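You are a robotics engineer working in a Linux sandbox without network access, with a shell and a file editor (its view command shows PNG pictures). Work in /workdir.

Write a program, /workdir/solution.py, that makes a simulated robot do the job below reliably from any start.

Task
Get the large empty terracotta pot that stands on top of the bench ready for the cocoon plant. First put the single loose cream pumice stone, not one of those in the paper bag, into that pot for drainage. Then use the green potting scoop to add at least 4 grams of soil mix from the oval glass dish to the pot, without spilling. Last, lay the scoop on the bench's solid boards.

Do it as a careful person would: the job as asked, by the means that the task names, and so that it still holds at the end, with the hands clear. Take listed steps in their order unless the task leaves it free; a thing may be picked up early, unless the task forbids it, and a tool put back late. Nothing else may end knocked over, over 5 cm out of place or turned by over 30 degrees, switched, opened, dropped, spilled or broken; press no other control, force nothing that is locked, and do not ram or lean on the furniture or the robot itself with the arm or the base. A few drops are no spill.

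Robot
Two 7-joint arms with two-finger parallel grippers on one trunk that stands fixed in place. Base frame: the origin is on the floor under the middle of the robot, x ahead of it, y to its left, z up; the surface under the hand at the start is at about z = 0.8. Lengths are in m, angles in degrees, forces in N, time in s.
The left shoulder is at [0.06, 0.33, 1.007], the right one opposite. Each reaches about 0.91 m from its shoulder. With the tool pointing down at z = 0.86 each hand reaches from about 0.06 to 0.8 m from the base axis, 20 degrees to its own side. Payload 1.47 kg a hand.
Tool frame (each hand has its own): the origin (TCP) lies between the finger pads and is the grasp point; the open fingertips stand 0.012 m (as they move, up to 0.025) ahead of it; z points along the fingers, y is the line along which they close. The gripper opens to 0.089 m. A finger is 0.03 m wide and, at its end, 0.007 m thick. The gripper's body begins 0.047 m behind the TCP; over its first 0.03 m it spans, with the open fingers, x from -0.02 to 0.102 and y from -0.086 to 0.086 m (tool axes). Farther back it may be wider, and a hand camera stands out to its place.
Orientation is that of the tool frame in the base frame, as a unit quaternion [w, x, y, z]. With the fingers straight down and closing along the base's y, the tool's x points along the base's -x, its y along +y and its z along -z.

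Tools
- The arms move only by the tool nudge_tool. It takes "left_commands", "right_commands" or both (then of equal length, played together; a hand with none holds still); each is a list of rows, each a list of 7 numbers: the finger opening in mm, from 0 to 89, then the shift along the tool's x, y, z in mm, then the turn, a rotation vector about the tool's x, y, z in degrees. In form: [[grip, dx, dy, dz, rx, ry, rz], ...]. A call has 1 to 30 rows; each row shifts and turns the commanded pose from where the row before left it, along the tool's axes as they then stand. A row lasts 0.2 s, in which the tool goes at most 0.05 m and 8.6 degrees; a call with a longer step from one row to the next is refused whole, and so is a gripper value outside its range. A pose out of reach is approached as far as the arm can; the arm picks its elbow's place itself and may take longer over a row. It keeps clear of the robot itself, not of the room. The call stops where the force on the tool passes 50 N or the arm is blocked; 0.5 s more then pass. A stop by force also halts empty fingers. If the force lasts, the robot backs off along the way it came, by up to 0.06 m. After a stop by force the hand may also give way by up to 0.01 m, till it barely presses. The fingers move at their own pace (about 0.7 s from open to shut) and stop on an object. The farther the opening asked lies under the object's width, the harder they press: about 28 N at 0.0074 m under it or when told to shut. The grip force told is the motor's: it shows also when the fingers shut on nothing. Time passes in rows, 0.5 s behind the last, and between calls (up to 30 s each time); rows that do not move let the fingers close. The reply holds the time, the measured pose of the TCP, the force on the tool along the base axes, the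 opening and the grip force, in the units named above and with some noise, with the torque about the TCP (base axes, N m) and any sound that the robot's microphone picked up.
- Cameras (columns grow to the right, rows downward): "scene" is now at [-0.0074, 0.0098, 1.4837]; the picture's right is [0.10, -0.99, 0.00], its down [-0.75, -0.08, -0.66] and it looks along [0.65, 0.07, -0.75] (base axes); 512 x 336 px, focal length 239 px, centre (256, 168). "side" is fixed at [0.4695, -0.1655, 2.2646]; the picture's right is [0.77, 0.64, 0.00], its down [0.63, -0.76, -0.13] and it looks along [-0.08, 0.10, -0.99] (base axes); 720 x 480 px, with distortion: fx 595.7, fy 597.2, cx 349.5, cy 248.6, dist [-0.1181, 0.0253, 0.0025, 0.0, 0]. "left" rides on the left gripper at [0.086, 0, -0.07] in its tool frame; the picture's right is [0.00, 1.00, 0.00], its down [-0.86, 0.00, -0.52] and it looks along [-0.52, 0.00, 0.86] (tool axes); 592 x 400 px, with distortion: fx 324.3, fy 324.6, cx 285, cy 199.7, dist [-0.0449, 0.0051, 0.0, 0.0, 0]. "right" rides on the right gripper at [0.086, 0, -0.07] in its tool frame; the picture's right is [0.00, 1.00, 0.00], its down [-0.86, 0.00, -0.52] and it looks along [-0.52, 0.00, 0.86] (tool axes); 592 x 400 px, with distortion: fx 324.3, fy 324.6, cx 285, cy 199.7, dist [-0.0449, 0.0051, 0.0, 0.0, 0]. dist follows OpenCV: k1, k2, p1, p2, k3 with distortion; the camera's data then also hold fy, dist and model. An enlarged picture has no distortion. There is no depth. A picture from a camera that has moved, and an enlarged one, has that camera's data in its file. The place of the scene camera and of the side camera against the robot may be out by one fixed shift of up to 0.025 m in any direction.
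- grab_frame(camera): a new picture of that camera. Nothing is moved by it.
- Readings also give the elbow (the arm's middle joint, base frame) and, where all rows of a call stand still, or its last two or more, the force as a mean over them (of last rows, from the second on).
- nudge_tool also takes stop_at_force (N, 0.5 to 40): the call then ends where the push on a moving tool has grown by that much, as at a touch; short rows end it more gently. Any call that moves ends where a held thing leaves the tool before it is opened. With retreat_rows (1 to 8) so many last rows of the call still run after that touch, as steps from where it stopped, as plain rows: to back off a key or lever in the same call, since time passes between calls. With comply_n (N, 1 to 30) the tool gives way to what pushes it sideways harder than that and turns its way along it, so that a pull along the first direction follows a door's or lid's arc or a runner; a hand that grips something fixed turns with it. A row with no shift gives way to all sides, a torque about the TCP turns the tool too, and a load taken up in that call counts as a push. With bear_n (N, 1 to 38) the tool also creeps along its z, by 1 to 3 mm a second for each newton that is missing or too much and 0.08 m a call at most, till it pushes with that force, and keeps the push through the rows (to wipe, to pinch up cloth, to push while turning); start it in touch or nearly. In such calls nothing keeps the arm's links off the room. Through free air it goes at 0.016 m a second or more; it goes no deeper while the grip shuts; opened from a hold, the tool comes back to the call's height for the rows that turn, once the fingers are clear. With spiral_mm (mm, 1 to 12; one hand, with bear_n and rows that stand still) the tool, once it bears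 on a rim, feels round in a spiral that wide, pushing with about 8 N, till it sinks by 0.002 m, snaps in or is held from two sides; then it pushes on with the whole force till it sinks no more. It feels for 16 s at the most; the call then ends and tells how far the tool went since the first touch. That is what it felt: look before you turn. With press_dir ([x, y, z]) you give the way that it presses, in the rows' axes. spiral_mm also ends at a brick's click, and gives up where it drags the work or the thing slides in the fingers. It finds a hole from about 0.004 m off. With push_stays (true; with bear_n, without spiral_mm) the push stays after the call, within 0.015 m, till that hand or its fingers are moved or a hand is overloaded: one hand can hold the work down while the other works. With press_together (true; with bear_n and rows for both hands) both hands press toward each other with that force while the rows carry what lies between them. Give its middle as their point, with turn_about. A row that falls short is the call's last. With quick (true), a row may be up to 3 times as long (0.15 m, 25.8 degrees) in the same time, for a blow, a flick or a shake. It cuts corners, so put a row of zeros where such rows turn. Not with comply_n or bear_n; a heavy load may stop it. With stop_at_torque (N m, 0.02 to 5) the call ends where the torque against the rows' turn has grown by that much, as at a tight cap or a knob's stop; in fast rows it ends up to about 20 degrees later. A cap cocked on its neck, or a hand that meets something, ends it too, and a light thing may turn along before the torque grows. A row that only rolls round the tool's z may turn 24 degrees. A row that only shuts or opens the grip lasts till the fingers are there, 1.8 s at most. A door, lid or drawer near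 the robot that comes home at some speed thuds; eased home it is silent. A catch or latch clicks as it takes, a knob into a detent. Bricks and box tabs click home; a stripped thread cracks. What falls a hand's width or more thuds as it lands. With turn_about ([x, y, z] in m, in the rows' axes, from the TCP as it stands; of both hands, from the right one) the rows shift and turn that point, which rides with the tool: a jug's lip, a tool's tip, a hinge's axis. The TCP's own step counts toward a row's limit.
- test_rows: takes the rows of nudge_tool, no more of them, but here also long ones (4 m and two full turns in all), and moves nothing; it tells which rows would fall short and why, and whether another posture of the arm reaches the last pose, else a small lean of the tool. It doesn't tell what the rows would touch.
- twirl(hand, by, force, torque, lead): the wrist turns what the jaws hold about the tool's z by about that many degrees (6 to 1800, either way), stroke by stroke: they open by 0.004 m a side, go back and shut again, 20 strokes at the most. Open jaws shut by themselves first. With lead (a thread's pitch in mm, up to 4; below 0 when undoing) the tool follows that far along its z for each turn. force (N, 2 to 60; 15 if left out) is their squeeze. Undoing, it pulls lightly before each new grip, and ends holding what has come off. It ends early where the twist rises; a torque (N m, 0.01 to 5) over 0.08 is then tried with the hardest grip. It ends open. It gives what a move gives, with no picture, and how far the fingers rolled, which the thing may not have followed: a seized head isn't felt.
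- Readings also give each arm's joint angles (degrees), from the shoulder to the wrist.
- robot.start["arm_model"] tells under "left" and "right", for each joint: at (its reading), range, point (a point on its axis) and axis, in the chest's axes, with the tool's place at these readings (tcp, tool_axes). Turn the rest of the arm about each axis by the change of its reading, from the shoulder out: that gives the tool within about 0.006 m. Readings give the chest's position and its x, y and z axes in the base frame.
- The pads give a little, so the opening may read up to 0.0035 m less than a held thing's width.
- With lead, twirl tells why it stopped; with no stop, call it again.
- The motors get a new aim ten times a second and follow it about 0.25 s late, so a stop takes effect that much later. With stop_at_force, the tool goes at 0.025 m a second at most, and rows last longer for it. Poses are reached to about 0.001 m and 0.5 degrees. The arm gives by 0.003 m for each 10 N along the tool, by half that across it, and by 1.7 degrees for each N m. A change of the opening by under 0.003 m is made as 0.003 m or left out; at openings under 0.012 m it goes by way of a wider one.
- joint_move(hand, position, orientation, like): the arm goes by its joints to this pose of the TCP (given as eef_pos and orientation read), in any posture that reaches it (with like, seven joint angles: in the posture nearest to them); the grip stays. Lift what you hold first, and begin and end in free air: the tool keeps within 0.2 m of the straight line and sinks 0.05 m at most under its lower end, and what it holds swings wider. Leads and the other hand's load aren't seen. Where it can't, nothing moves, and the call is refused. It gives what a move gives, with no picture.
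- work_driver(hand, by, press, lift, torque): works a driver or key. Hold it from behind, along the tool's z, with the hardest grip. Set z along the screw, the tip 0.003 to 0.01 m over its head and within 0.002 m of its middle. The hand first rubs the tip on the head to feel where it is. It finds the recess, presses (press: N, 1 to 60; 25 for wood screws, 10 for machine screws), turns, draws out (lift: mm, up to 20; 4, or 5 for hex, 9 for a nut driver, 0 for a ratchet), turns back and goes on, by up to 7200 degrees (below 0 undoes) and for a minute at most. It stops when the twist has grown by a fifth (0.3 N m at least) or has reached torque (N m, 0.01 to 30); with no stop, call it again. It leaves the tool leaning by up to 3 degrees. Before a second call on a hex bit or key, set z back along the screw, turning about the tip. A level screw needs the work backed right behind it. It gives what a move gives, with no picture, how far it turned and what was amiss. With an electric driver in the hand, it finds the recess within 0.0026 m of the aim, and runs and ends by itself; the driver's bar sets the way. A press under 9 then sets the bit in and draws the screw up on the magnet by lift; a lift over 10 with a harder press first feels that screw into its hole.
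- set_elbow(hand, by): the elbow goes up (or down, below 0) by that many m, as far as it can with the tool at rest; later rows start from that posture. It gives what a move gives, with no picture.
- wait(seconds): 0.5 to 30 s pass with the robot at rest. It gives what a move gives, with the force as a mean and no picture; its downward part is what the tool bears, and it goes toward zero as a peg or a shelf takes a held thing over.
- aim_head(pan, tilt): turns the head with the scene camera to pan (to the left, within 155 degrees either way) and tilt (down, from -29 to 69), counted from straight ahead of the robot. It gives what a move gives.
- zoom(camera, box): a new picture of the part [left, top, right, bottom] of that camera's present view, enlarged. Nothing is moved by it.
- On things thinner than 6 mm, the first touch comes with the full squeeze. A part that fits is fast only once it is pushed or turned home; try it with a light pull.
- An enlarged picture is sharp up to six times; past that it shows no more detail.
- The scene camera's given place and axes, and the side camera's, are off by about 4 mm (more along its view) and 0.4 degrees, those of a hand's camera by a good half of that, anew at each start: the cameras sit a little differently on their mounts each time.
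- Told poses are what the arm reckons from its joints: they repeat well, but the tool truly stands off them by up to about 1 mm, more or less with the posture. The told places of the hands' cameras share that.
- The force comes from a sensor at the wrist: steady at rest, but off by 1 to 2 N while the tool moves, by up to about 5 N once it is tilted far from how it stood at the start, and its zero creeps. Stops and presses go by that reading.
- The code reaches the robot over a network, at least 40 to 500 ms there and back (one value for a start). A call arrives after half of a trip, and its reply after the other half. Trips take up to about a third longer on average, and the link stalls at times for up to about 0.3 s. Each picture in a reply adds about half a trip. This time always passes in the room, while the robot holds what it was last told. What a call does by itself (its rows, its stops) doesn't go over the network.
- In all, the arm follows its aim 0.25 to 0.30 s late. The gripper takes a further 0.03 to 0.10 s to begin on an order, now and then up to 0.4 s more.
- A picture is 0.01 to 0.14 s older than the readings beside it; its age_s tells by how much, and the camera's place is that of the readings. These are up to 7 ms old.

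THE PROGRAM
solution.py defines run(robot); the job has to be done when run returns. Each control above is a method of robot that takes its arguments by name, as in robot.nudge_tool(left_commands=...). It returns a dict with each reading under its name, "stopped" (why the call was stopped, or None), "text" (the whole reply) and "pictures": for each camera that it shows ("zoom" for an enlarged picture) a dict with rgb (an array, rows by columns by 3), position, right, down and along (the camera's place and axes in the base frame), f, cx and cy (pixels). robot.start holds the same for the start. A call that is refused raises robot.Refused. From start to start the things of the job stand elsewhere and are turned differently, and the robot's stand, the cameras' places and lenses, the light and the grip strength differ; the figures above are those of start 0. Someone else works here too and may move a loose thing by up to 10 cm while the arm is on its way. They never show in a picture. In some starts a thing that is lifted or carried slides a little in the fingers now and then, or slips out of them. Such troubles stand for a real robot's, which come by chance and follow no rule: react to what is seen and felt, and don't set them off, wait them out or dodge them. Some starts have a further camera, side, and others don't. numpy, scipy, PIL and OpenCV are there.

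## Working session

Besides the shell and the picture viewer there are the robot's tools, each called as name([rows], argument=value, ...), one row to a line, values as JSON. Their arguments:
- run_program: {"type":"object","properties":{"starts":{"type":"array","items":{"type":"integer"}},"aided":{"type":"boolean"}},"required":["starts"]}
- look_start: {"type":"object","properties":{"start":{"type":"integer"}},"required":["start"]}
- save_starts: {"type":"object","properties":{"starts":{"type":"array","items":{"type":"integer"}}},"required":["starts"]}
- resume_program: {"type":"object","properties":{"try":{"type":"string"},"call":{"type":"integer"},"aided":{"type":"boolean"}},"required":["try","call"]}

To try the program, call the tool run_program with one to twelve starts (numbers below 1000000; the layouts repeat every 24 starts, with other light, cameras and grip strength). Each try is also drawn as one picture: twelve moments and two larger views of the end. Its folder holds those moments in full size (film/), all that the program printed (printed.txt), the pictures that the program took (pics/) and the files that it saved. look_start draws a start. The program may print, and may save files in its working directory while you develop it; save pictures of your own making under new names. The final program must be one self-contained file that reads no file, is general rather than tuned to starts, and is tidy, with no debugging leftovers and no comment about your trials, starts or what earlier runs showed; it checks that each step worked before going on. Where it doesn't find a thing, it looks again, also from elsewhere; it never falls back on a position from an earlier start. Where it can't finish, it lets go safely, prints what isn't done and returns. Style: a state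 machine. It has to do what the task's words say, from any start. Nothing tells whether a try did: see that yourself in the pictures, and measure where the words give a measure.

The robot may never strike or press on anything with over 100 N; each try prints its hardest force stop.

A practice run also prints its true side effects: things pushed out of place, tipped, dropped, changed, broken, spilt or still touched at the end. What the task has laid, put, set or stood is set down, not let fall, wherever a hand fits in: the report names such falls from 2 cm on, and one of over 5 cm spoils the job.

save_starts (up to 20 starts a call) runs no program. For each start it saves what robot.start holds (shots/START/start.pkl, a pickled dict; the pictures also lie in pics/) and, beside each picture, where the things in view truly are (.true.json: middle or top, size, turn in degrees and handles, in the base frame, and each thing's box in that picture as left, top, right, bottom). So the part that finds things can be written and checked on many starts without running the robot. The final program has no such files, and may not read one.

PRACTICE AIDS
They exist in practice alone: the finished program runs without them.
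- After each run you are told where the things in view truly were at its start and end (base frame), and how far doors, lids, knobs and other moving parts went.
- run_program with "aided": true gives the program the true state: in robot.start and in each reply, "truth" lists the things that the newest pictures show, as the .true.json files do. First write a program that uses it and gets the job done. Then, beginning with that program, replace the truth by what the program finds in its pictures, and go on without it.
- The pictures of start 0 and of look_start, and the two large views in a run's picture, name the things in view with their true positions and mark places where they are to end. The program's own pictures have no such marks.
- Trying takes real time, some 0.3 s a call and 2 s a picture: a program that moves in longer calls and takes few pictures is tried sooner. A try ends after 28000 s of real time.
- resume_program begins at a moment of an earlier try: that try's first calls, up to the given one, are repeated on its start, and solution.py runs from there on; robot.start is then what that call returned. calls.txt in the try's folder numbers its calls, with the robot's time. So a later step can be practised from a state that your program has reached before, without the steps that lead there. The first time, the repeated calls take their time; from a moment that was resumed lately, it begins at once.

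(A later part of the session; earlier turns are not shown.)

run_program(starts=[372,373,374,375,376,377,378,379,380,381,382,383])

```text
start 372: the program ran to its end; ended at 137 s after 85 calls; force stops 0; side effects: none; picture: runs/038_start372/film.png
truly, at the start (base frame, m): pumice stone middle [0.409, 0.459, 0.811], turned 68.0 degrees; large terracotta pot middle [0.4, -0.1, 0.849], turned -90.0 degrees; green potting scoop middle [0.454, -0.341, 0.804], turned 82.0 degrees; oval glass dish middle [0.39, 0.15, 0.826], turned -90.0 degrees; potting bench top [0.46, 0.1, 0.8], turned -90.0 degrees; cream glazed pot middle [0.575, -0.285, 0.858], turned -90.0 degrees; shrivelled leaf middle [0.543, -0.132, 0.803], turned -55.0 degrees; cocoon plant leaf middle [0.528, 0.022, 0.805], turned 40.0 degrees; cocoon plant leaf middle [0.572, -0.053, 0.805], turned -140.0 degrees; cocoon plant leaf middle [0.583, 0.091, 0.805], turned -70.0 degrees
truly, at the end (base frame, m): pumice stone middle [0.394, -0.131, 0.815], turned -85.0 degrees; large terracotta pot middle [0.4, -0.1, 0.849], turned -90.0 degrees; green potting scoop middle [0.409, -0.373, 0.804], turned 60.0 degrees; oval glass dish middle [0.39, 0.15, 0.826], turned -90.0 degrees; potting bench top [0.46, 0.1, 0.8], turned -90.0 degrees; lid middle [0.6, 0.655, 0.894], turned -90.0 degrees; pebble cup middle [0.575, -0.445, 0.838], turned -90.0 degrees; fertiliser jar middle [0.6, 0.655, 0.849], turned -90.0 degrees; fertiliser saucer middle [0.625, 0.49, 0.809], turned -90.0 degrees; cream glazed pot middle [0.575, -0.285, 0.858], turned -90.0 degrees; tweezer spoon middle [0.581, 0.335, 0.805], turned 70.0 degrees; pot saucer middle [0.575, -0.66, 0.81], turned -90.0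 degrees; sprung prong of the tweezer spoon middle [0.565, 0.311, 0.805], turned to -0.0 degrees (shut 0.0, open 15.0); moisture meter middle [0.675, -0.618, 0.813], turned -90.0 degrees
truly, parts that move: sprung prong of the tweezer spoon turns from 0 (shut) to 15 (open) degrees: -0 at the start, -0 to -0 on the way, -0 at the end; tool drawer slides from 0 (shut) to 320 (open) mm: 0 at the start, 0 to 0 on the way, 0 at the end; label drawer slides from 0 (shut) to 320 (open) mm: 0 at the start, 0 to 0 on the way, 0 at the end; kitchen scale tare button slides from 0 (shut) to 2 (open) mm: -0 at the start, -0 to -0 on the way, -0 at the end; cloth drawer slides from 0 (shut) to 320 (open) mm: 0 at the start, 0 to 0 on the way, 0 at the end
Done: the stone and the soil mix are in the pot, and the scoop lies on the bench.

start 373: the program ran to its end; ended at 161 s after 85 calls; force stops 0; side effects: none; picture: runs/038_start373/film.png
truly, at the start (base frame, m): pumice stone middle [0.453, 0.336, 0.811], turned 171.0 degrees; large terracotta pot middle [0.339, -0.154, 0.849], turned -16.0 degrees; green potting scoop middle [0.353, -0.384, 0.804], turned 108.0 degrees; oval glass dish middle [0.39, 0.1, 0.826], turned -90.0 degrees; potting bench top [0.46, 0.05, 0.8], turned -90.0 degrees; cream glazed pot middle [0.575, -0.335, 0.858], turned -90.0 degrees; shrivelled leaf middle [0.543, -0.182, 0.803], turned -55.0 degrees; cocoon plant leaf middle [0.528, -0.028, 0.805], turned 40.0 degrees
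truly, at the end (base frame, m): pumice stone middle [0.336, -0.15, 0.818], turned 110.0 degrees; large terracotta pot middle [0.339, -0.154, 0.849], turned -16.0 degrees; green potting scoop middle [0.356, -0.398, 0.804], turned 60.0 degrees; oval glass dish middle [0.39, 0.1, 0.826], turned -90.0 degrees; potting bench top [0.46, 0.05, 0.8], turned -90.0 degrees; lid middle [0.6, 0.605, 0.894], turned -90.0 degrees; pebble cup middle [0.575, -0.495, 0.838], turned -90.0 degrees; fertiliser jar middle [0.6, 0.605, 0.849], turned -90.0 degrees; cream glazed pot middle [0.575, -0.335, 0.858], turned -90.0 degrees; fertiliser saucer middle [0.625, 0.44, 0.809], turned -90.0 degrees; kitchen scale tare button middle [0.509, 0.74, 0.819], slid to -0.0 (shut 0.0, open 0.002); moisture meter middle [0.675, -0.668, 0.813], turned -90.0 degrees; tweezer spoon middle [0.581, 0.285, 0.805], turned 70.0 degrees; pot saucer middle [0.575, -0.71, 0.81], turned -90.0 degrees; sprung prong of the tweezer spoon middle [0.565, 0.261, 0.805], turned to -0.0 degrees (shut 0.0, open 15.0)
truly, parts that move: sprung prong of the tweezer spoon turns from 0 (shut) to 15 (open) degrees: -0 at the start, -0 to -0 on the way, -0 at the end; kitchen scale tare button slides from 0 (shut) to 2 (open) mm: -0 at the start, -0 to -0 on the way, -0 at the end; label drawer slides from 0 (shut) to 320 (open) mm: 0 at the start, 0 to 0 on the way, 0 at the end; tool drawer slides from 0 (shut) to 320 (open) mm: 0 at the start, 0 to 0 on the way, 0 at the end; cloth drawer slides from 0 (shut) to 320 (open) mm: 0 at the start, 0 to 0 on the way, 0 at the end
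Done: the stone and the soil mix are in the pot, and the scoop lies on the bench.

start 374: the program ran to its end; ended at 150 s after 85 calls; force stops 0; side effects: none; picture: runs/038_start374/film.png
truly, at the start (base frame, m): pumice stone middle [0.295, 0.269, 0.811], turned -150.0 degrees; large terracotta pot middle [0.467, -0.144, 0.849], turned -172.0 degrees; green potting scoop middle [0.333, -0.361, 0.804], turned 126.0 degrees; oval glass dish middle [0.44, 0.1, 0.826], turned -90.0 degrees; potting bench top [0.51, 0.05, 0.8], turned -90.0 degrees; cream glazed pot middle [0.625, -0.335, 0.858], turned -90.0 degrees; shrivelled leaf middle [0.593, -0.182, 0.803], turned -55.0 degrees; cocoon plant leaf middle [0.578, -0.028, 0.805], turned 40.0 degrees; cocoon plant leaf middle [0.622, -0.103, 0.805], turned -140.0 degrees; cocoon plant leaf middle [0.633, 0.041, 0.805], turned -70.0 degrees; pebble cup middle [0.625, -0.495, 0.838], turned -90.0 degrees; sprung prong of the tweezer spoon middle [0.615, 0.261, 0.805], turned to -0.0 degrees (shut 0.0, open 15.0)
truly, at the end (base frame, m): pumice stone middle [0.459, -0.122, 0.815], turned -129.0 degrees; large terracotta pot middle [0.467, -0.144, 0.849], turned -172.0 degrees; green potting scoop middle [0.38, -0.361, 0.804], turned 60.0 degrees; oval glass dish middle [0.44, 0.1, 0.826], turned -90.0 degrees; potting bench top [0.51, 0.05, 0.8], turned -90.0 degrees; lid middle [0.65, 0.605, 0.894], turned -90.0 degrees; pebble cup middle [0.625, -0.495, 0.838], turned -90.0 degrees; fertiliser jar middle [0.65, 0.605, 0.849], turned -90.0 degrees; cream glazed pot middle [0.625, -0.335, 0.858], turned -90.0 degrees; fertiliser saucer middle [0.675, 0.44, 0.809], turned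 -90.0 degrees; kitchen scale tare button middle [0.559, 0.74, 0.819], slid to -0.0 (shut 0.0, open 0.002)
truly, parts that move: sprung prong of the tweezer spoon turns from 0 (shut) to 15 (open) degrees: -0 at the start, -0 to -0 on the way, -0 at the end; tool drawer slides from 0 (shut) to 320 (open) mm: 0 at the start, 0 to 0 on the way, 0 at the end; kitchen scale tare button slides from 0 (shut) to 2 (open) mm: -0 at the start, -0 to -0 on the way, -0 at the end; label drawer slides from 0 (shut) to 320 (open) mm: 0 at the start, 0 to 0 on the way, 0 at the end; cloth drawer slides from 0 (shut) to 320 (open) mm: 0 at the start, 0 to 0 on the way, 0 at the end
Done: the stone and the soil mix are in the pot, and the scoop lies on the bench.

start 375: the program ran to its end; ended at 147 s after 85 calls; force stops 0; side effects: none; picture: runs/038_start375/film.png
truly, at the start (base frame, m): pumice stone middle [0.344, 0.489, 0.811], turned 114.0 degrees; large terracotta pot middle [0.367, -0.191, 0.849], turned -164.0 degrees; green potting scoop middle [0.377, -0.441, 0.804], turned 141.0 degrees; oval glass dish middle [0.39, 0.1, 0.826], turned -90.0 degrees; potting bench top [0.46, 0.05, 0.8], turned -90.0 degrees; cocoon plant leaf middle [0.528, -0.028, 0.805], turned 40.0 degrees; cocoon plant leaf middle [0.583, 0.041, 0.805], turned -70.0 degrees; cream glazed pot middle [0.575, -0.335, 0.858], turned -90.0 degrees; sprung prong of the tweezer spoon middle [0.565, 0.261, 0.805], turned to -0.0 degrees (shut 0.0, open 15.0); shrivelled leaf middle [0.543, -0.182, 0.803], turned -55.0 degrees; cocoon plant leaf middle [0.572, -0.103, 0.805], turned -140.0 degrees; tweezer spoon middle [0.581, 0.285, 0.805], turned 70.0 degrees;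 tool drawer middle [0.416, 0.05, 0.705], slid to 0.0 (shut 0.0, open 0.32)
truly, at the end (base frame, m): pumice stone middle [0.361, -0.202, 0.818], turned 156.0 degrees; large terracotta pot middle [0.367, -0.191, 0.849], turned -164.0 degrees; green potting scoop middle [0.377, -0.437, 0.804], turned 59.0 degrees; oval glass dish middle [0.39, 0.1, 0.826], turned -90.0 degrees; potting bench top [0.46, 0.05, 0.8], turned -90.0 degrees; lid middle [0.6, 0.605, 0.894], turned -90.0 degrees; pebble cup middle [0.575, -0.495, 0.838], turned -90.0 degrees; fertiliser jar middle [0.6, 0.605, 0.849], turned -90.0 degrees; cream glazed pot middle [0.575, -0.335, 0.858], turned -90.0 degrees; fertiliser saucer middle [0.625, 0.44, 0.809], turned -90.0 degrees; kitchen scale tare button middle [0.509, 0.74, 0.819], slid to -0.0 (shut 0.0, open 0.002); moisture meter middle [0.675, -0.668, 0.813], turned -90.0 degrees; tweezer spoon middle [0.581, 0.285, 0.805], turned 70.0 degrees; pot saucer middle [0.575, -0.71, 0.81], turned -90.0 degrees; sprung prong of the tweezer spoon middle [0.565, 0.261, 0.805], turned to -0.0 degrees (shut 0.0, open 15.0)
truly, parts that move: sprung prong of the tweezer spoon turns from 0 (shut) to 15 (open) degrees: -0 at the start, -0 to -0 on the way, -0 at the end; tool drawer slides from 0 (shut) to 320 (open) mm: 0 at the start, 0 to 0 on the way, 0 at the end; kitchen scale tare button slides from 0 (shut) to 2 (open) mm: -0 at the start, -0 to -0 on the way, -0 at the end; label drawer slides from 0 (shut) to 320 (open) mm: 0 at the start, 0 to 0 on the way, 0 at the end; cloth drawer slides from 0 (shut) to 320 (open) mm: 0 at the start, 0 to 0 on the way, 0 at the end
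Done: the stone and the soil mix are in the pot, and the scoop lies on the bench.

start 376: the program ran to its end; ended at 145 s after 85 calls; force stops 0; side effects: none; picture: runs/038_start376/film.png
truly, at the start (base frame, m): pumice stone middle [0.569, 0.399, 0.811], turned -92.0 degrees; large terracotta pot middle [0.375, -0.146, 0.849], turned 30.0 degrees; green potting scoop middle [0.396, -0.35, 0.804], turned 40.0 degrees; oval glass dish middle [0.44, 0.15, 0.826], turned -90.0 degrees; potting bench top [0.51, 0.1, 0.8], turned -90.0 degrees; cream glazed pot middle [0.625, -0.285, 0.858], turned -90.0 degrees; shrivelled leaf middle [0.593, -0.132, 0.803], turned -55.0 degrees; cocoon plant leaf middle [0.578, 0.022, 0.805], turned 40.0 degrees
truly, at the end (base frame, m): pumice stone middle [0.407, -0.138, 0.816], turned -28.0 degrees; large terracotta pot middle [0.375, -0.146, 0.849], turned 30.0 degrees; green potting scoop middle [0.442, -0.381, 0.804], turned 62.0 degrees; oval glass dish middle [0.44, 0.15, 0.826], turned -90.0 degrees; potting bench top [0.51, 0.1, 0.8], turned -90.0 degrees; lid middle [0.65, 0.655, 0.894], turned -90.0 degrees; pebble cup middle [0.625, -0.445, 0.838], turned -90.0 degrees; fertiliser jar middle [0.65, 0.655, 0.849], turned -90.0 degrees; cream glazed pot middle [0.625, -0.285, 0.858], turned -90.0 degrees; fertiliser saucer middle [0.675, 0.49, 0.809], turned -90.0 degrees; tweezer spoon middle [0.631, 0.335, 0.805], turned 70.0 degrees; pot saucer middle [0.625, -0.66, 0.81], turned -90.0 degrees; sprung prong of the tweezer spoon middle [0.615, 0.311, 0.805], turned to -0.0 degrees (shut 0.0, open 15.0)
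truly, parts that move: sprung prong of the tweezer spoon turns from 0 (shut) to 15 (open) degrees: -0 at the start, -0 to -0 on the way, -0 at the end; label drawer slides from 0 (shut) to 320 (open) mm: 0 at the start, 0 to 0 on the way, 0 at the end; tool drawer slides from 0 (shut) to 320 (open) mm: 0 at the start, 0 to 0 on the way, 0 at the end; cloth drawer slides from 0 (shut) to 320 (open) mm: 0 at the start, 0 to 0 on the way, 0 at the end
Done: the stone and the soil mix are in the pot, and the scoop lies on the bench.

start 377: the program ran to its end; ended at 171 s after 95 calls; force stops 0; side effects: none; picture: runs/038_start377/film.png
truly, at the start (base frame, m): pumice stone middle [0.237, 0.481, 0.811], turned 87.0 degrees; large terracotta pot middle [0.34, -0.113, 0.849], turned 61.0 degrees; green potting scoop middle [0.456, -0.363, 0.804], turned -78.0 degrees; oval glass dish middle [0.39, 0.15, 0.826], turned -90.0 degrees; potting bench top [0.46, 0.1, 0.8], turned -90.0 degrees; cocoon plant leaf middle [0.528, 0.022, 0.805], turned 40.0 degrees; cocoon plant leaf middle [0.583, 0.091, 0.805], turned -70.0 degrees; shrivelled leaf middle [0.543, -0.132, 0.803], turned -55.0 degrees; sprung prong of the tweezer spoon middle [0.565, 0.311, 0.805], turned to -0.0 degrees (shut 0.0, open 15.0); cream glazed pot middle [0.575, -0.285, 0.858], turned -90.0 degrees; tool drawer middle [0.416, 0.1, 0.705], slid to 0.0 (shut 0.0, open 0.32); cocoon plant leaf middle [0.572, -0.053, 0.805], turned -140.0 degrees; tweezer spoon middle [0.581, 0.335, 0.805], turned 70.0 degrees
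truly, at the end (base frame, m): pumice stone middle [0.314, -0.125, 0.816], turned -157.0 degrees; large terracotta pot middle [0.34, -0.113, 0.849], turned 61.0 degrees; green potting scoop middle [0.418, -0.364, 0.804], turned 60.0 degrees; oval glass dish middle [0.39, 0.15, 0.826], turned -90.0 degrees; potting bench top [0.46, 0.1, 0.8], turned -90.0 degrees; lid middle [0.6, 0.655, 0.894], turned -90.0 degrees; pebble cup middle [0.575, -0.445, 0.838], turned -90.0 degrees; fertiliser jar middle [0.6, 0.655, 0.849], turned -90.0 degrees; fertiliser saucer middle [0.625, 0.49, 0.809], turned -90.0 degrees; cream glazed pot middle [0.575, -0.285, 0.858], turned -90.0 degrees; pot saucer middle [0.575, -0.66, 0.81], turned -90.0 degrees; tweezer spoon middle [0.581, 0.335, 0.805], turned 70.0 degrees; sprung prong of the tweezer spoon middle [0.565, 0.311, 0.805], turned to -0.0 degrees (shut 0.0, open 15.0); moisture meter middle [0.675, -0.618, 0.813], turned -90.0 degrees
truly, parts that move: sprung prong of the tweezer spoon turns from 0 (shut) to 15 (open) degrees: -0 at the start, -0 to -0 on the way, -0 at the end; tool drawer slides from 0 (shut) to 320 (open) mm: 0 at the start, 0 to 0 on the way, 0 at the end; label drawer slides from 0 (shut) to 320 (open) mm: 0 at the start, 0 to 0 on the way, 0 at the end; kitchen scale tare button slides from 0 (shut) to 2 (open) mm: -0 at the start, -0 to -0 on the way, -0 at the end; cloth drawer slides from 0 (shut) to 320 (open) mm: 0 at the start, 0 to 0 on the way, 0 at the end
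Done: the stone and the soil mix are in the pot, and the scoop lies on the bench.

start 378: the program ran to its end; ended at 158 s after 95 calls; force stops 0; side effects: none; picture: runs/038_start378/film.png
truly, at the start (base frame, m): pumice stone middle [0.512, 0.345, 0.811], turned 18.0 degrees; large terracotta pot middle [0.312, -0.162, 0.849], turned 148.0 degrees; green potting scoop middle [0.421, -0.35, 0.804], turned -53.0 degrees; oval glass dish middle [0.39, 0.1, 0.826], turned -90.0 degrees; potting bench top [0.46, 0.05, 0.8], turned -90.0 degrees; cocoon plant leaf middle [0.528, -0.028, 0.805], turned 40.0 degrees; cocoon plant leaf middle [0.583, 0.041, 0.805], turned -70.0 degrees; shrivelled leaf middle [0.543, -0.182, 0.803], turned -55.0 degrees; cream glazed pot middle [0.575, -0.335, 0.858], turned -90.0 degrees; sprung prong of the tweezer spoon middle [0.565, 0.261, 0.805], turned to -0.0 degrees (shut 0.0, open 15.0); cocoon plant leaf middle [0.572, -0.103, 0.805], turned -140.0 degrees; tool drawer middle [0.416, 0.05, 0.705], slid to 0.0 (shut 0.0, open 0.32); tweezer spoon middle [0.581, 0.285, 0.805], turned 70.0 degrees
truly, at the end (base frame, m): pumice stone middle [0.288, -0.138, 0.816], turned 120.0 degrees; large terracotta pot middle [0.312, -0.162, 0.849], turned 148.0 degrees; green potting scoop middle [0.409, -0.346, 0.804], turned 60.0 degrees; oval glass dish middle [0.39, 0.1, 0.826], turned -90.0 degrees; potting bench top [0.46, 0.05, 0.8], turned -90.0 degrees; lid middle [0.6, 0.605, 0.894], turned -90.0 degrees; pebble cup middle [0.575, -0.495, 0.838], turned -90.0 degrees; fertiliser jar middle [0.6, 0.605, 0.849], turned -90.0 degrees; cream glazed pot middle [0.575, -0.335, 0.858], turned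 -90.0 degrees; fertiliser saucer middle [0.625, 0.44, 0.809], turned -90.0 degrees; kitchen scale tare button middle [0.509, 0.74, 0.819], slid to -0.0 (shut 0.0, open 0.002); moisture meter middle [0.675, -0.668, 0.813], turned -90.0 degrees; tweezer spoon middle [0.581, 0.285, 0.805], turned 70.0 degrees; pot saucer middle [0.575, -0.71, 0.81], turned -90.0 degrees; sprung prong of the tweezer spoon middle [0.565, 0.261, 0.805], turned to -0.0 degrees (shut 0.0, open 15.0)
truly, parts that move: sprung prong of the tweezer spoon turns from 0 (shut) to 15 (open) degrees: -0 at the start, -0 to -0 on the way, -0 at the end; tool drawer slides from 0 (shut) to 320 (open) mm: 0 at the start, 0 to 0 on the way, 0 at the end; kitchen scale tare button slides from 0 (shut) to 2 (open) mm: -0 at the start, -0 to -0 on the way, -0 at the end; label drawer slides from 0 (shut) to 320 (open) mm: 0 at the start, 0 to 0 on the way, 0 at the end; cloth drawer slides from 0 (shut) to 320 (open) mm: 0 at the start, 0 to 0 on the way, 0 at the end
Done: the stone and the soil mix are in the pot, and the scoop lies on the bench.

start 379: the program ran to its end; ended at 145 s after 85 calls; force stops 0; side effects: none; picture: runs/038_start379/film.png
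truly, at the start (base frame, m): pumice stone middle [0.259, 0.318, 0.811], turned 108.0 degrees; large terracotta pot middle [0.431, -0.169, 0.849], turned -178.0 degrees; green potting scoop middle [0.414, -0.433, 0.804], turned 106.0 degrees; oval glass dish middle [0.346, 0.112, 0.826], turned 101.0 degrees; potting bench top [0.46, 0.05, 0.8], turned -90.0 degrees; cocoon plant leaf middle [0.583, 0.041, 0.805], turned -70.0 degrees; cocoon plant leaf middle [0.528, -0.027, 0.805], turned 40.0 degrees; sprung prong of the tweezer spoon middle [0.565, 0.261, 0.805], turned to -0.0 degrees (shut 0.0, open 15.0); cocoon plant leaf middle [0.572, -0.103, 0.805], turned -140.0 degrees; tweezer spoon middle [0.581, 0.285, 0.805], turned 70.0 degrees; tool drawer middle [0.416, 0.05, 0.705], slid to 0.0 (shut 0.0, open 0.32); shrivelled leaf middle [0.543, -0.182, 0.803], turned -55.0 degrees
truly, at the end (base frame, m): pumice stone middle [0.45, -0.164, 0.815], turned 36.0 degrees; large terracotta pot middle [0.431, -0.169, 0.849], turned -178.0 degrees; green potting scoop middle [0.385, -0.432, 0.804], turned 90.0 degrees; oval glass dish middle [0.346, 0.112, 0.826], turned 101.0 degrees; potting bench top [0.46, 0.05, 0.8], turned -90.0 degrees; lid middle [0.6, 0.605, 0.894], turned -90.0 degrees; pebble cup middle [0.575, -0.495, 0.838], turned -90.0 degrees; fertiliser jar middle [0.6, 0.605, 0.849], turned -90.0 degrees; cream glazed pot middle [0.575, -0.335, 0.858], turned -90.0 degrees; fertiliser saucer middle [0.625, 0.44, 0.809], turned -90.0 degrees; kitchen scale tare button middle [0.509, 0.74, 0.819], slid to -0.0 (shut 0.0, open 0.002); tweezer spoon middle [0.581, 0.285, 0.805], turned 70.0 degrees; moisture meter middle [0.675, -0.668, 0.813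], turned -90.0 degrees; pot saucer middle [0.575, -0.71, 0.81], turned -90.0 degrees; sprung prong of the tweezer spoon middle [0.565, 0.261, 0.805], turned to -0.0 degrees (shut 0.0, open 15.0)
truly, parts that move: sprung prong of the tweezer spoon turns from 0 (shut) to 15 (open) degrees: -0 at the start, -0 to -0 on the way, -0 at the end; tool drawer slides from 0 (shut) to 320 (open) mm: 0 at the start, 0 to 0 on the way, 0 at the end; kitchen scale tare button slides from 0 (shut) to 2 (open) mm: -0 at the start, -0 to -0 on the way, -0 at the end; label drawer slides from 0 (shut) to 320 (open) mm: 0 at the start, 0 to 0 on the way, 0 at the end; cloth drawer slides from 0 (shut) to 320 (open) mm: 0 at the start, 0 to 0 on the way, 0 at the end; meter needle turns from -48 (shut) to 48 (open) degrees: -46 at the start, -46 to -46 on the way, -46 at the end
Done: the stone and the soil mix are in the pot, and the scoop lies on the bench.

start 380: the program ran to its end; ended at 155 s after 85 calls; force stops 0; side effects: none; picture: runs/038_start380/film.png
truly, at the start (base frame, m): pumice stone middle [0.292, 0.507, 0.811], turned 119.0 degrees; large terracotta pot middle [0.295, -0.152, 0.849], turned 178.0 degrees; green potting scoop middle [0.344, -0.291, 0.804], turned -12.0 degrees; oval glass dish middle [0.39, 0.1, 0.826], turned -90.0 degrees; potting bench top [0.46, 0.05, 0.8], turned -90.0 degrees; sprung prong of the tweezer spoon middle [0.565, 0.261, 0.805], turned to -0.0 degrees (shut 0.0, open 15.0); cocoon plant leaf middle [0.528, -0.028, 0.805], turned 40.0 degrees; cocoon plant leaf middle [0.583, 0.041, 0.805], turned -70.0 degrees
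truly, at the end (base frame, m): pumice stone middle [0.294, -0.182, 0.815], turned -68.0 degrees; large terracotta pot middle [0.295, -0.152, 0.849], turned 178.0 degrees; green potting scoop middle [0.355, -0.306, 0.804], turned 60.0 degrees; oval glass dish middle [0.39, 0.1, 0.826], turned -90.0 degrees; potting bench top [0.46, 0.05, 0.8], turned -90.0 degrees; lid middle [0.6, 0.605, 0.894], turned -90.0 degrees; pebble cup middle [0.575, -0.495, 0.838], turned -90.0 degrees; fertiliser jar middle [0.6, 0.605, 0.849], turned -90.0 degrees; cream glazed pot middle [0.575, -0.335, 0.858], turned -90.0 degrees; fertiliser saucer middle [0.625, 0.44, 0.809], turned -90.0 degrees; kitchen scale tare button middle [0.509, 0.74, 0.819], slid to -0.0 (shut 0.0, open 0.002); moisture meter middle [0.675, -0.668, 0.813], turned -90.0 degrees; tweezer spoon middle [0.581, 0.285, 0.805], turned 70.0 degrees; pot saucer middle [0.575, -0.71, 0.81], turned -90.0 degrees; sprung prong of the tweezer spoon middle [0.565, 0.261, 0.805], turned to -0.0 degrees (shut 0.0, open 15.0)
truly, parts that move: sprung prong of the tweezer spoon turns from 0 (shut) to 15 (open) degrees: -0 at the start, -0 to -0 on the way, -0 at the end; kitchen scale tare button slides from 0 (shut) to 2 (open) mm: -0 at the start, -0 to -0 on the way, -0 at the end; label drawer slides from 0 (shut) to 320 (open) mm: 0 at the start, 0 to 0 on the way, 0 at the end; tool drawer slides from 0 (shut) to 320 (open) mm: 0 at the start, 0 to 0 on the way, 0 at the end; cloth drawer slides from 0 (shut) to 320 (open) mm: 0 at the start, 0 to 0 on the way, 0 at the end
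Done: the stone and the soil mix are in the pot, and the scoop lies on the bench.

start 381: the program ran to its end; ended at 145 s after 85 calls; force stops 0; side effects: none; picture: runs/038_start381/film.png
truly, at the start (base frame, m): pumice stone middle [0.301, 0.503, 0.811], turned 88.0 degrees; large terracotta pot middle [0.409, -0.197, 0.849], turned 39.0 degrees; green potting scoop middle [0.286, -0.397, 0.804], turned 57.0 degrees; oval glass dish middle [0.353, 0.151, 0.826], turned -93.0 degrees; potting bench top [0.46, 0.05, 0.8], turned -90.0 degrees; cocoon plant leaf middle [0.528, -0.028, 0.805], turned 40.0 degrees; cocoon plant leaf middle [0.583, 0.041, 0.805], turned -70.0 degrees; shrivelled leaf middle [0.543, -0.182, 0.803], turned -55.0 degrees; cream glazed pot middle [0.575, -0.335, 0.858], turned -90.0 degrees; cocoon plant leaf middle [0.572, -0.103, 0.805], turned -140.0 degrees; sprung prong of the tweezer spoon middle [0.565, 0.261, 0.805], turned to -0.0 degrees (shut 0.0, open 15.0)
truly, at the end (base frame, m): pumice stone middle [0.408, -0.195, 0.817], turned -61.0 degrees; large terracotta pot middle [0.409, -0.197, 0.849], turned 39.0 degrees; green potting scoop middle [0.3, -0.411, 0.804], turned 90.0 degrees; oval glass dish middle [0.353, 0.151, 0.826], turned -93.0 degrees; lid middle [0.6, 0.605, 0.894], turned -90.0 degrees; pebble cup middle [0.575, -0.495, 0.838], turned -90.0 degrees; fertiliser jar middle [0.6, 0.605, 0.849], turned -90.0 degrees; cream glazed pot middle [0.575, -0.335, 0.858], turned -90.0 degrees; fertiliser saucer middle [0.625, 0.44, 0.809], turned -90.0 degrees; kitchen scale tare button middle [0.509, 0.74, 0.819], slid to -0.0 (shut 0.0, open 0.002); tweezer spoon middle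 [0.581, 0.285, 0.805], turned 70.0 degrees; moisture meter middle [0.675, -0.668, 0.813], turned -90.0 degrees; pot saucer middle [0.575, -0.71, 0.81], turned -90.0 degrees; sprung prong of the tweezer spoon middle [0.565, 0.261, 0.805], turned to -0.0 degrees (shut 0.0, open 15.0)
truly, parts that move: sprung prong of the tweezer spoon turns from 0 (shut) to 15 (open) degrees: -0 at the start, -0 to -0 on the way, -0 at the end; kitchen scale tare button slides from 0 (shut) to 2 (open) mm: -0 at the start, -0 to -0 on the way, -0 at the end; label drawer slides from 0 (shut) to 320 (open) mm: 0 at the start, 0 to 0 on the way, 0 at the end; tool drawer slides from 0 (shut) to 320 (open) mm: 0 at the start, 0 to 0 on the way, 0 at the end; cloth drawer slides from 0 (shut) to 320 (open) mm: 0 at the start, 0 to 0 on the way, 0 at the end
Done: the stone and the soil mix are in the pot, and the scoop lies on the bench.

start 382: the program ran to its end; ended at 155 s after 85 calls; force stops 0; side effects: none; picture: runs/038_start382/film.png
truly, at the start (base frame, m): pumice stone middle [0.521, 0.513, 0.811], turned 36.0 degrees; large terracotta pot middle [0.4, -0.15, 0.849], turned -90.0 degrees; green potting scoop middle [0.321, -0.328, 0.804], turned -20.0 degrees; oval glass dish middle [0.39, 0.1, 0.826], turned -90.0 degrees; potting bench top [0.46, 0.05, 0.8], turned -90.0 degrees; shrivelled leaf middle [0.543, -0.182, 0.803], turned -55.0 degrees; cocoon plant leaf middle [0.528, -0.028, 0.805], turned 40.0 degrees; cocoon plant leaf middle [0.572, -0.103, 0.805], turned -140.0 degrees; cream glazed pot middle [0.575, -0.335, 0.858], turned -90.0 degrees; cocoon plant leaf middle [0.583, 0.041, 0.805], turned -70.0 degrees; sprung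 prong of the tweezer spoon middle [0.565, 0.261, 0.805], turned to -0.0 degrees (shut 0.0, open 15.0)
truly, at the end (base frame, m): pumice stone middle [0.427, -0.167, 0.816], turned -99.0 degrees; large terracotta pot middle [0.4, -0.15, 0.849], turned -90.0 degrees; green potting scoop middle [0.335, -0.37, 0.804], turned 60.0 degrees; oval glass dish middle [0.39, 0.1, 0.826], turned -90.0 degrees; potting bench top [0.46, 0.05, 0.8], turned -90.0 degrees; lid middle [0.6, 0.605, 0.894], turned -90.0 degrees; pebble cup middle [0.575, -0.495, 0.838], turned -90.0 degrees; fertiliser jar middle [0.6, 0.605, 0.849], turned -90.0 degrees; cream glazed pot middle [0.575, -0.335, 0.858], turned -90.0 degrees; fertiliser saucer middle [0.625, 0.44, 0.809], turned -90.0 degrees; kitchen scale tare button middle [0.509, 0.74, 0.819], slid to -0.0 (shut 0.0, open 0.002); moisture meter middle [0.675, -0.668, 0.813], turned -90.0 degrees; tweezer spoon middle [0.581, 0.285, 0.805], turned 70.0 degrees; pot saucer middle [0.575, -0.71, 0.81], turned -90.0 degrees; sprung prong of the tweezer spoon middle [0.565, 0.261, 0.805], turned to -0.0 degrees (shut 0.0, open 15.0)
truly, parts that move: sprung prong of the tweezer spoon turns from 0 (shut) to 15 (open) degrees: -0 at the start, -0 to -0 on the way, -0 at the end; kitchen scale tare button slides from 0 (shut) to 2 (open) mm: -0 at the start, -0 to -0 on the way, -0 at the end; tool drawer slides from 0 (shut) to 320 (open) mm: 0 at the start, 0 to 0 on the way, 0 at the end; label drawer slides from 0 (shut) to 320 (open) mm: 0 at the start, 0 to 0 on the way, 0 at the end; cloth drawer slides from 0 (shut) to 320 (open) mm: 0 at the start, 0 to 0 on the way, 0 at the end
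Done: the stone and the soil mix are in the pot, and the scoop lies on the bench.

start 383: the program ran to its end; ended at 167 s after 95 calls; force stops 0; side effects: none; picture: runs/038_start383/film.png
truly, at the start (base frame, m): pumice stone middle [0.463, 0.383, 0.811], turned 78.0 degrees; large terracotta pot middle [0.361, -0.157, 0.849], turned 166.0 degrees; green potting scoop middle [0.346, -0.367, 0.804], turned 33.0 degrees; oval glass dish middle [0.44, 0.1, 0.826], turned -90.0 degrees; potting bench top [0.51, 0.05, 0.8], turned -90.0 degrees; shrivelled leaf middle [0.593, -0.182, 0.803], turned -55.0 degrees
truly, at the end (base frame, m): pumice stone middle [0.328, -0.152, 0.816], turned 82.0 degrees; large terracotta pot middle [0.361, -0.157, 0.849], turned 166.0 degrees; green potting scoop middle [0.377, -0.367, 0.804], turned 60.0 degrees; oval glass dish middle [0.44, 0.1, 0.826], turned -90.0 degrees; potting bench top [0.51, 0.05, 0.8], turned -90.0 degrees; lid middle [0.65, 0.605, 0.894], turned -90.0 degrees; pebble cup middle [0.625, -0.495, 0.838], turned -90.0 degrees; fertiliser jar middle [0.65, 0.605, 0.849], turned -90.0 degrees; cream glazed pot middle [0.625, -0.335, 0.858], turned -90.0 degrees; fertiliser saucer middle [0.675, 0.44, 0.809], turned -90.0 degrees; kitchen scale tare button middle [0.559, 0.74, 0.819], slid to -0.0 (shut 0.0, open 0.002)
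truly, parts that move: kitchen scale tare button slides from 0 (shut) to 2 (open) mm: -0 at the start, -0 to -0 on the way, -0 at the end; sprung prong of the tweezer spoon turns from 0 (shut) to 15 (open) degrees: -0 at the start, -0 to -0 on the way, -0 at the end; label drawer slides from 0 (shut) to 320 (open) mm: 0 at the start, 0 to 0 on the way, 0 at the end; tool drawer slides from 0 (shut) to 320 (open) mm: 0 at the start, 0 to 0 on the way, 0 at the end; cloth drawer slides from 0 (shut) to 320 (open) mm: 0 at the start, 0 to 0 on the way, 0 at the end
Done: the stone and the soil mix are in the pot, and the scoop lies on the bench.
```

```bash
cd /workdir; cmp solution.py dev/final_b.py && echo same; wc -l solution.py; ls runs | tail -15
```

```text
same
1240 solution.py
036_start370
036_start371
037_start370
038_start372
038_start373
038_start374
038_start375
038_start376
038_start377
038_start378
038_start379
038_start380
038_start381
038_start382
038_start383
```

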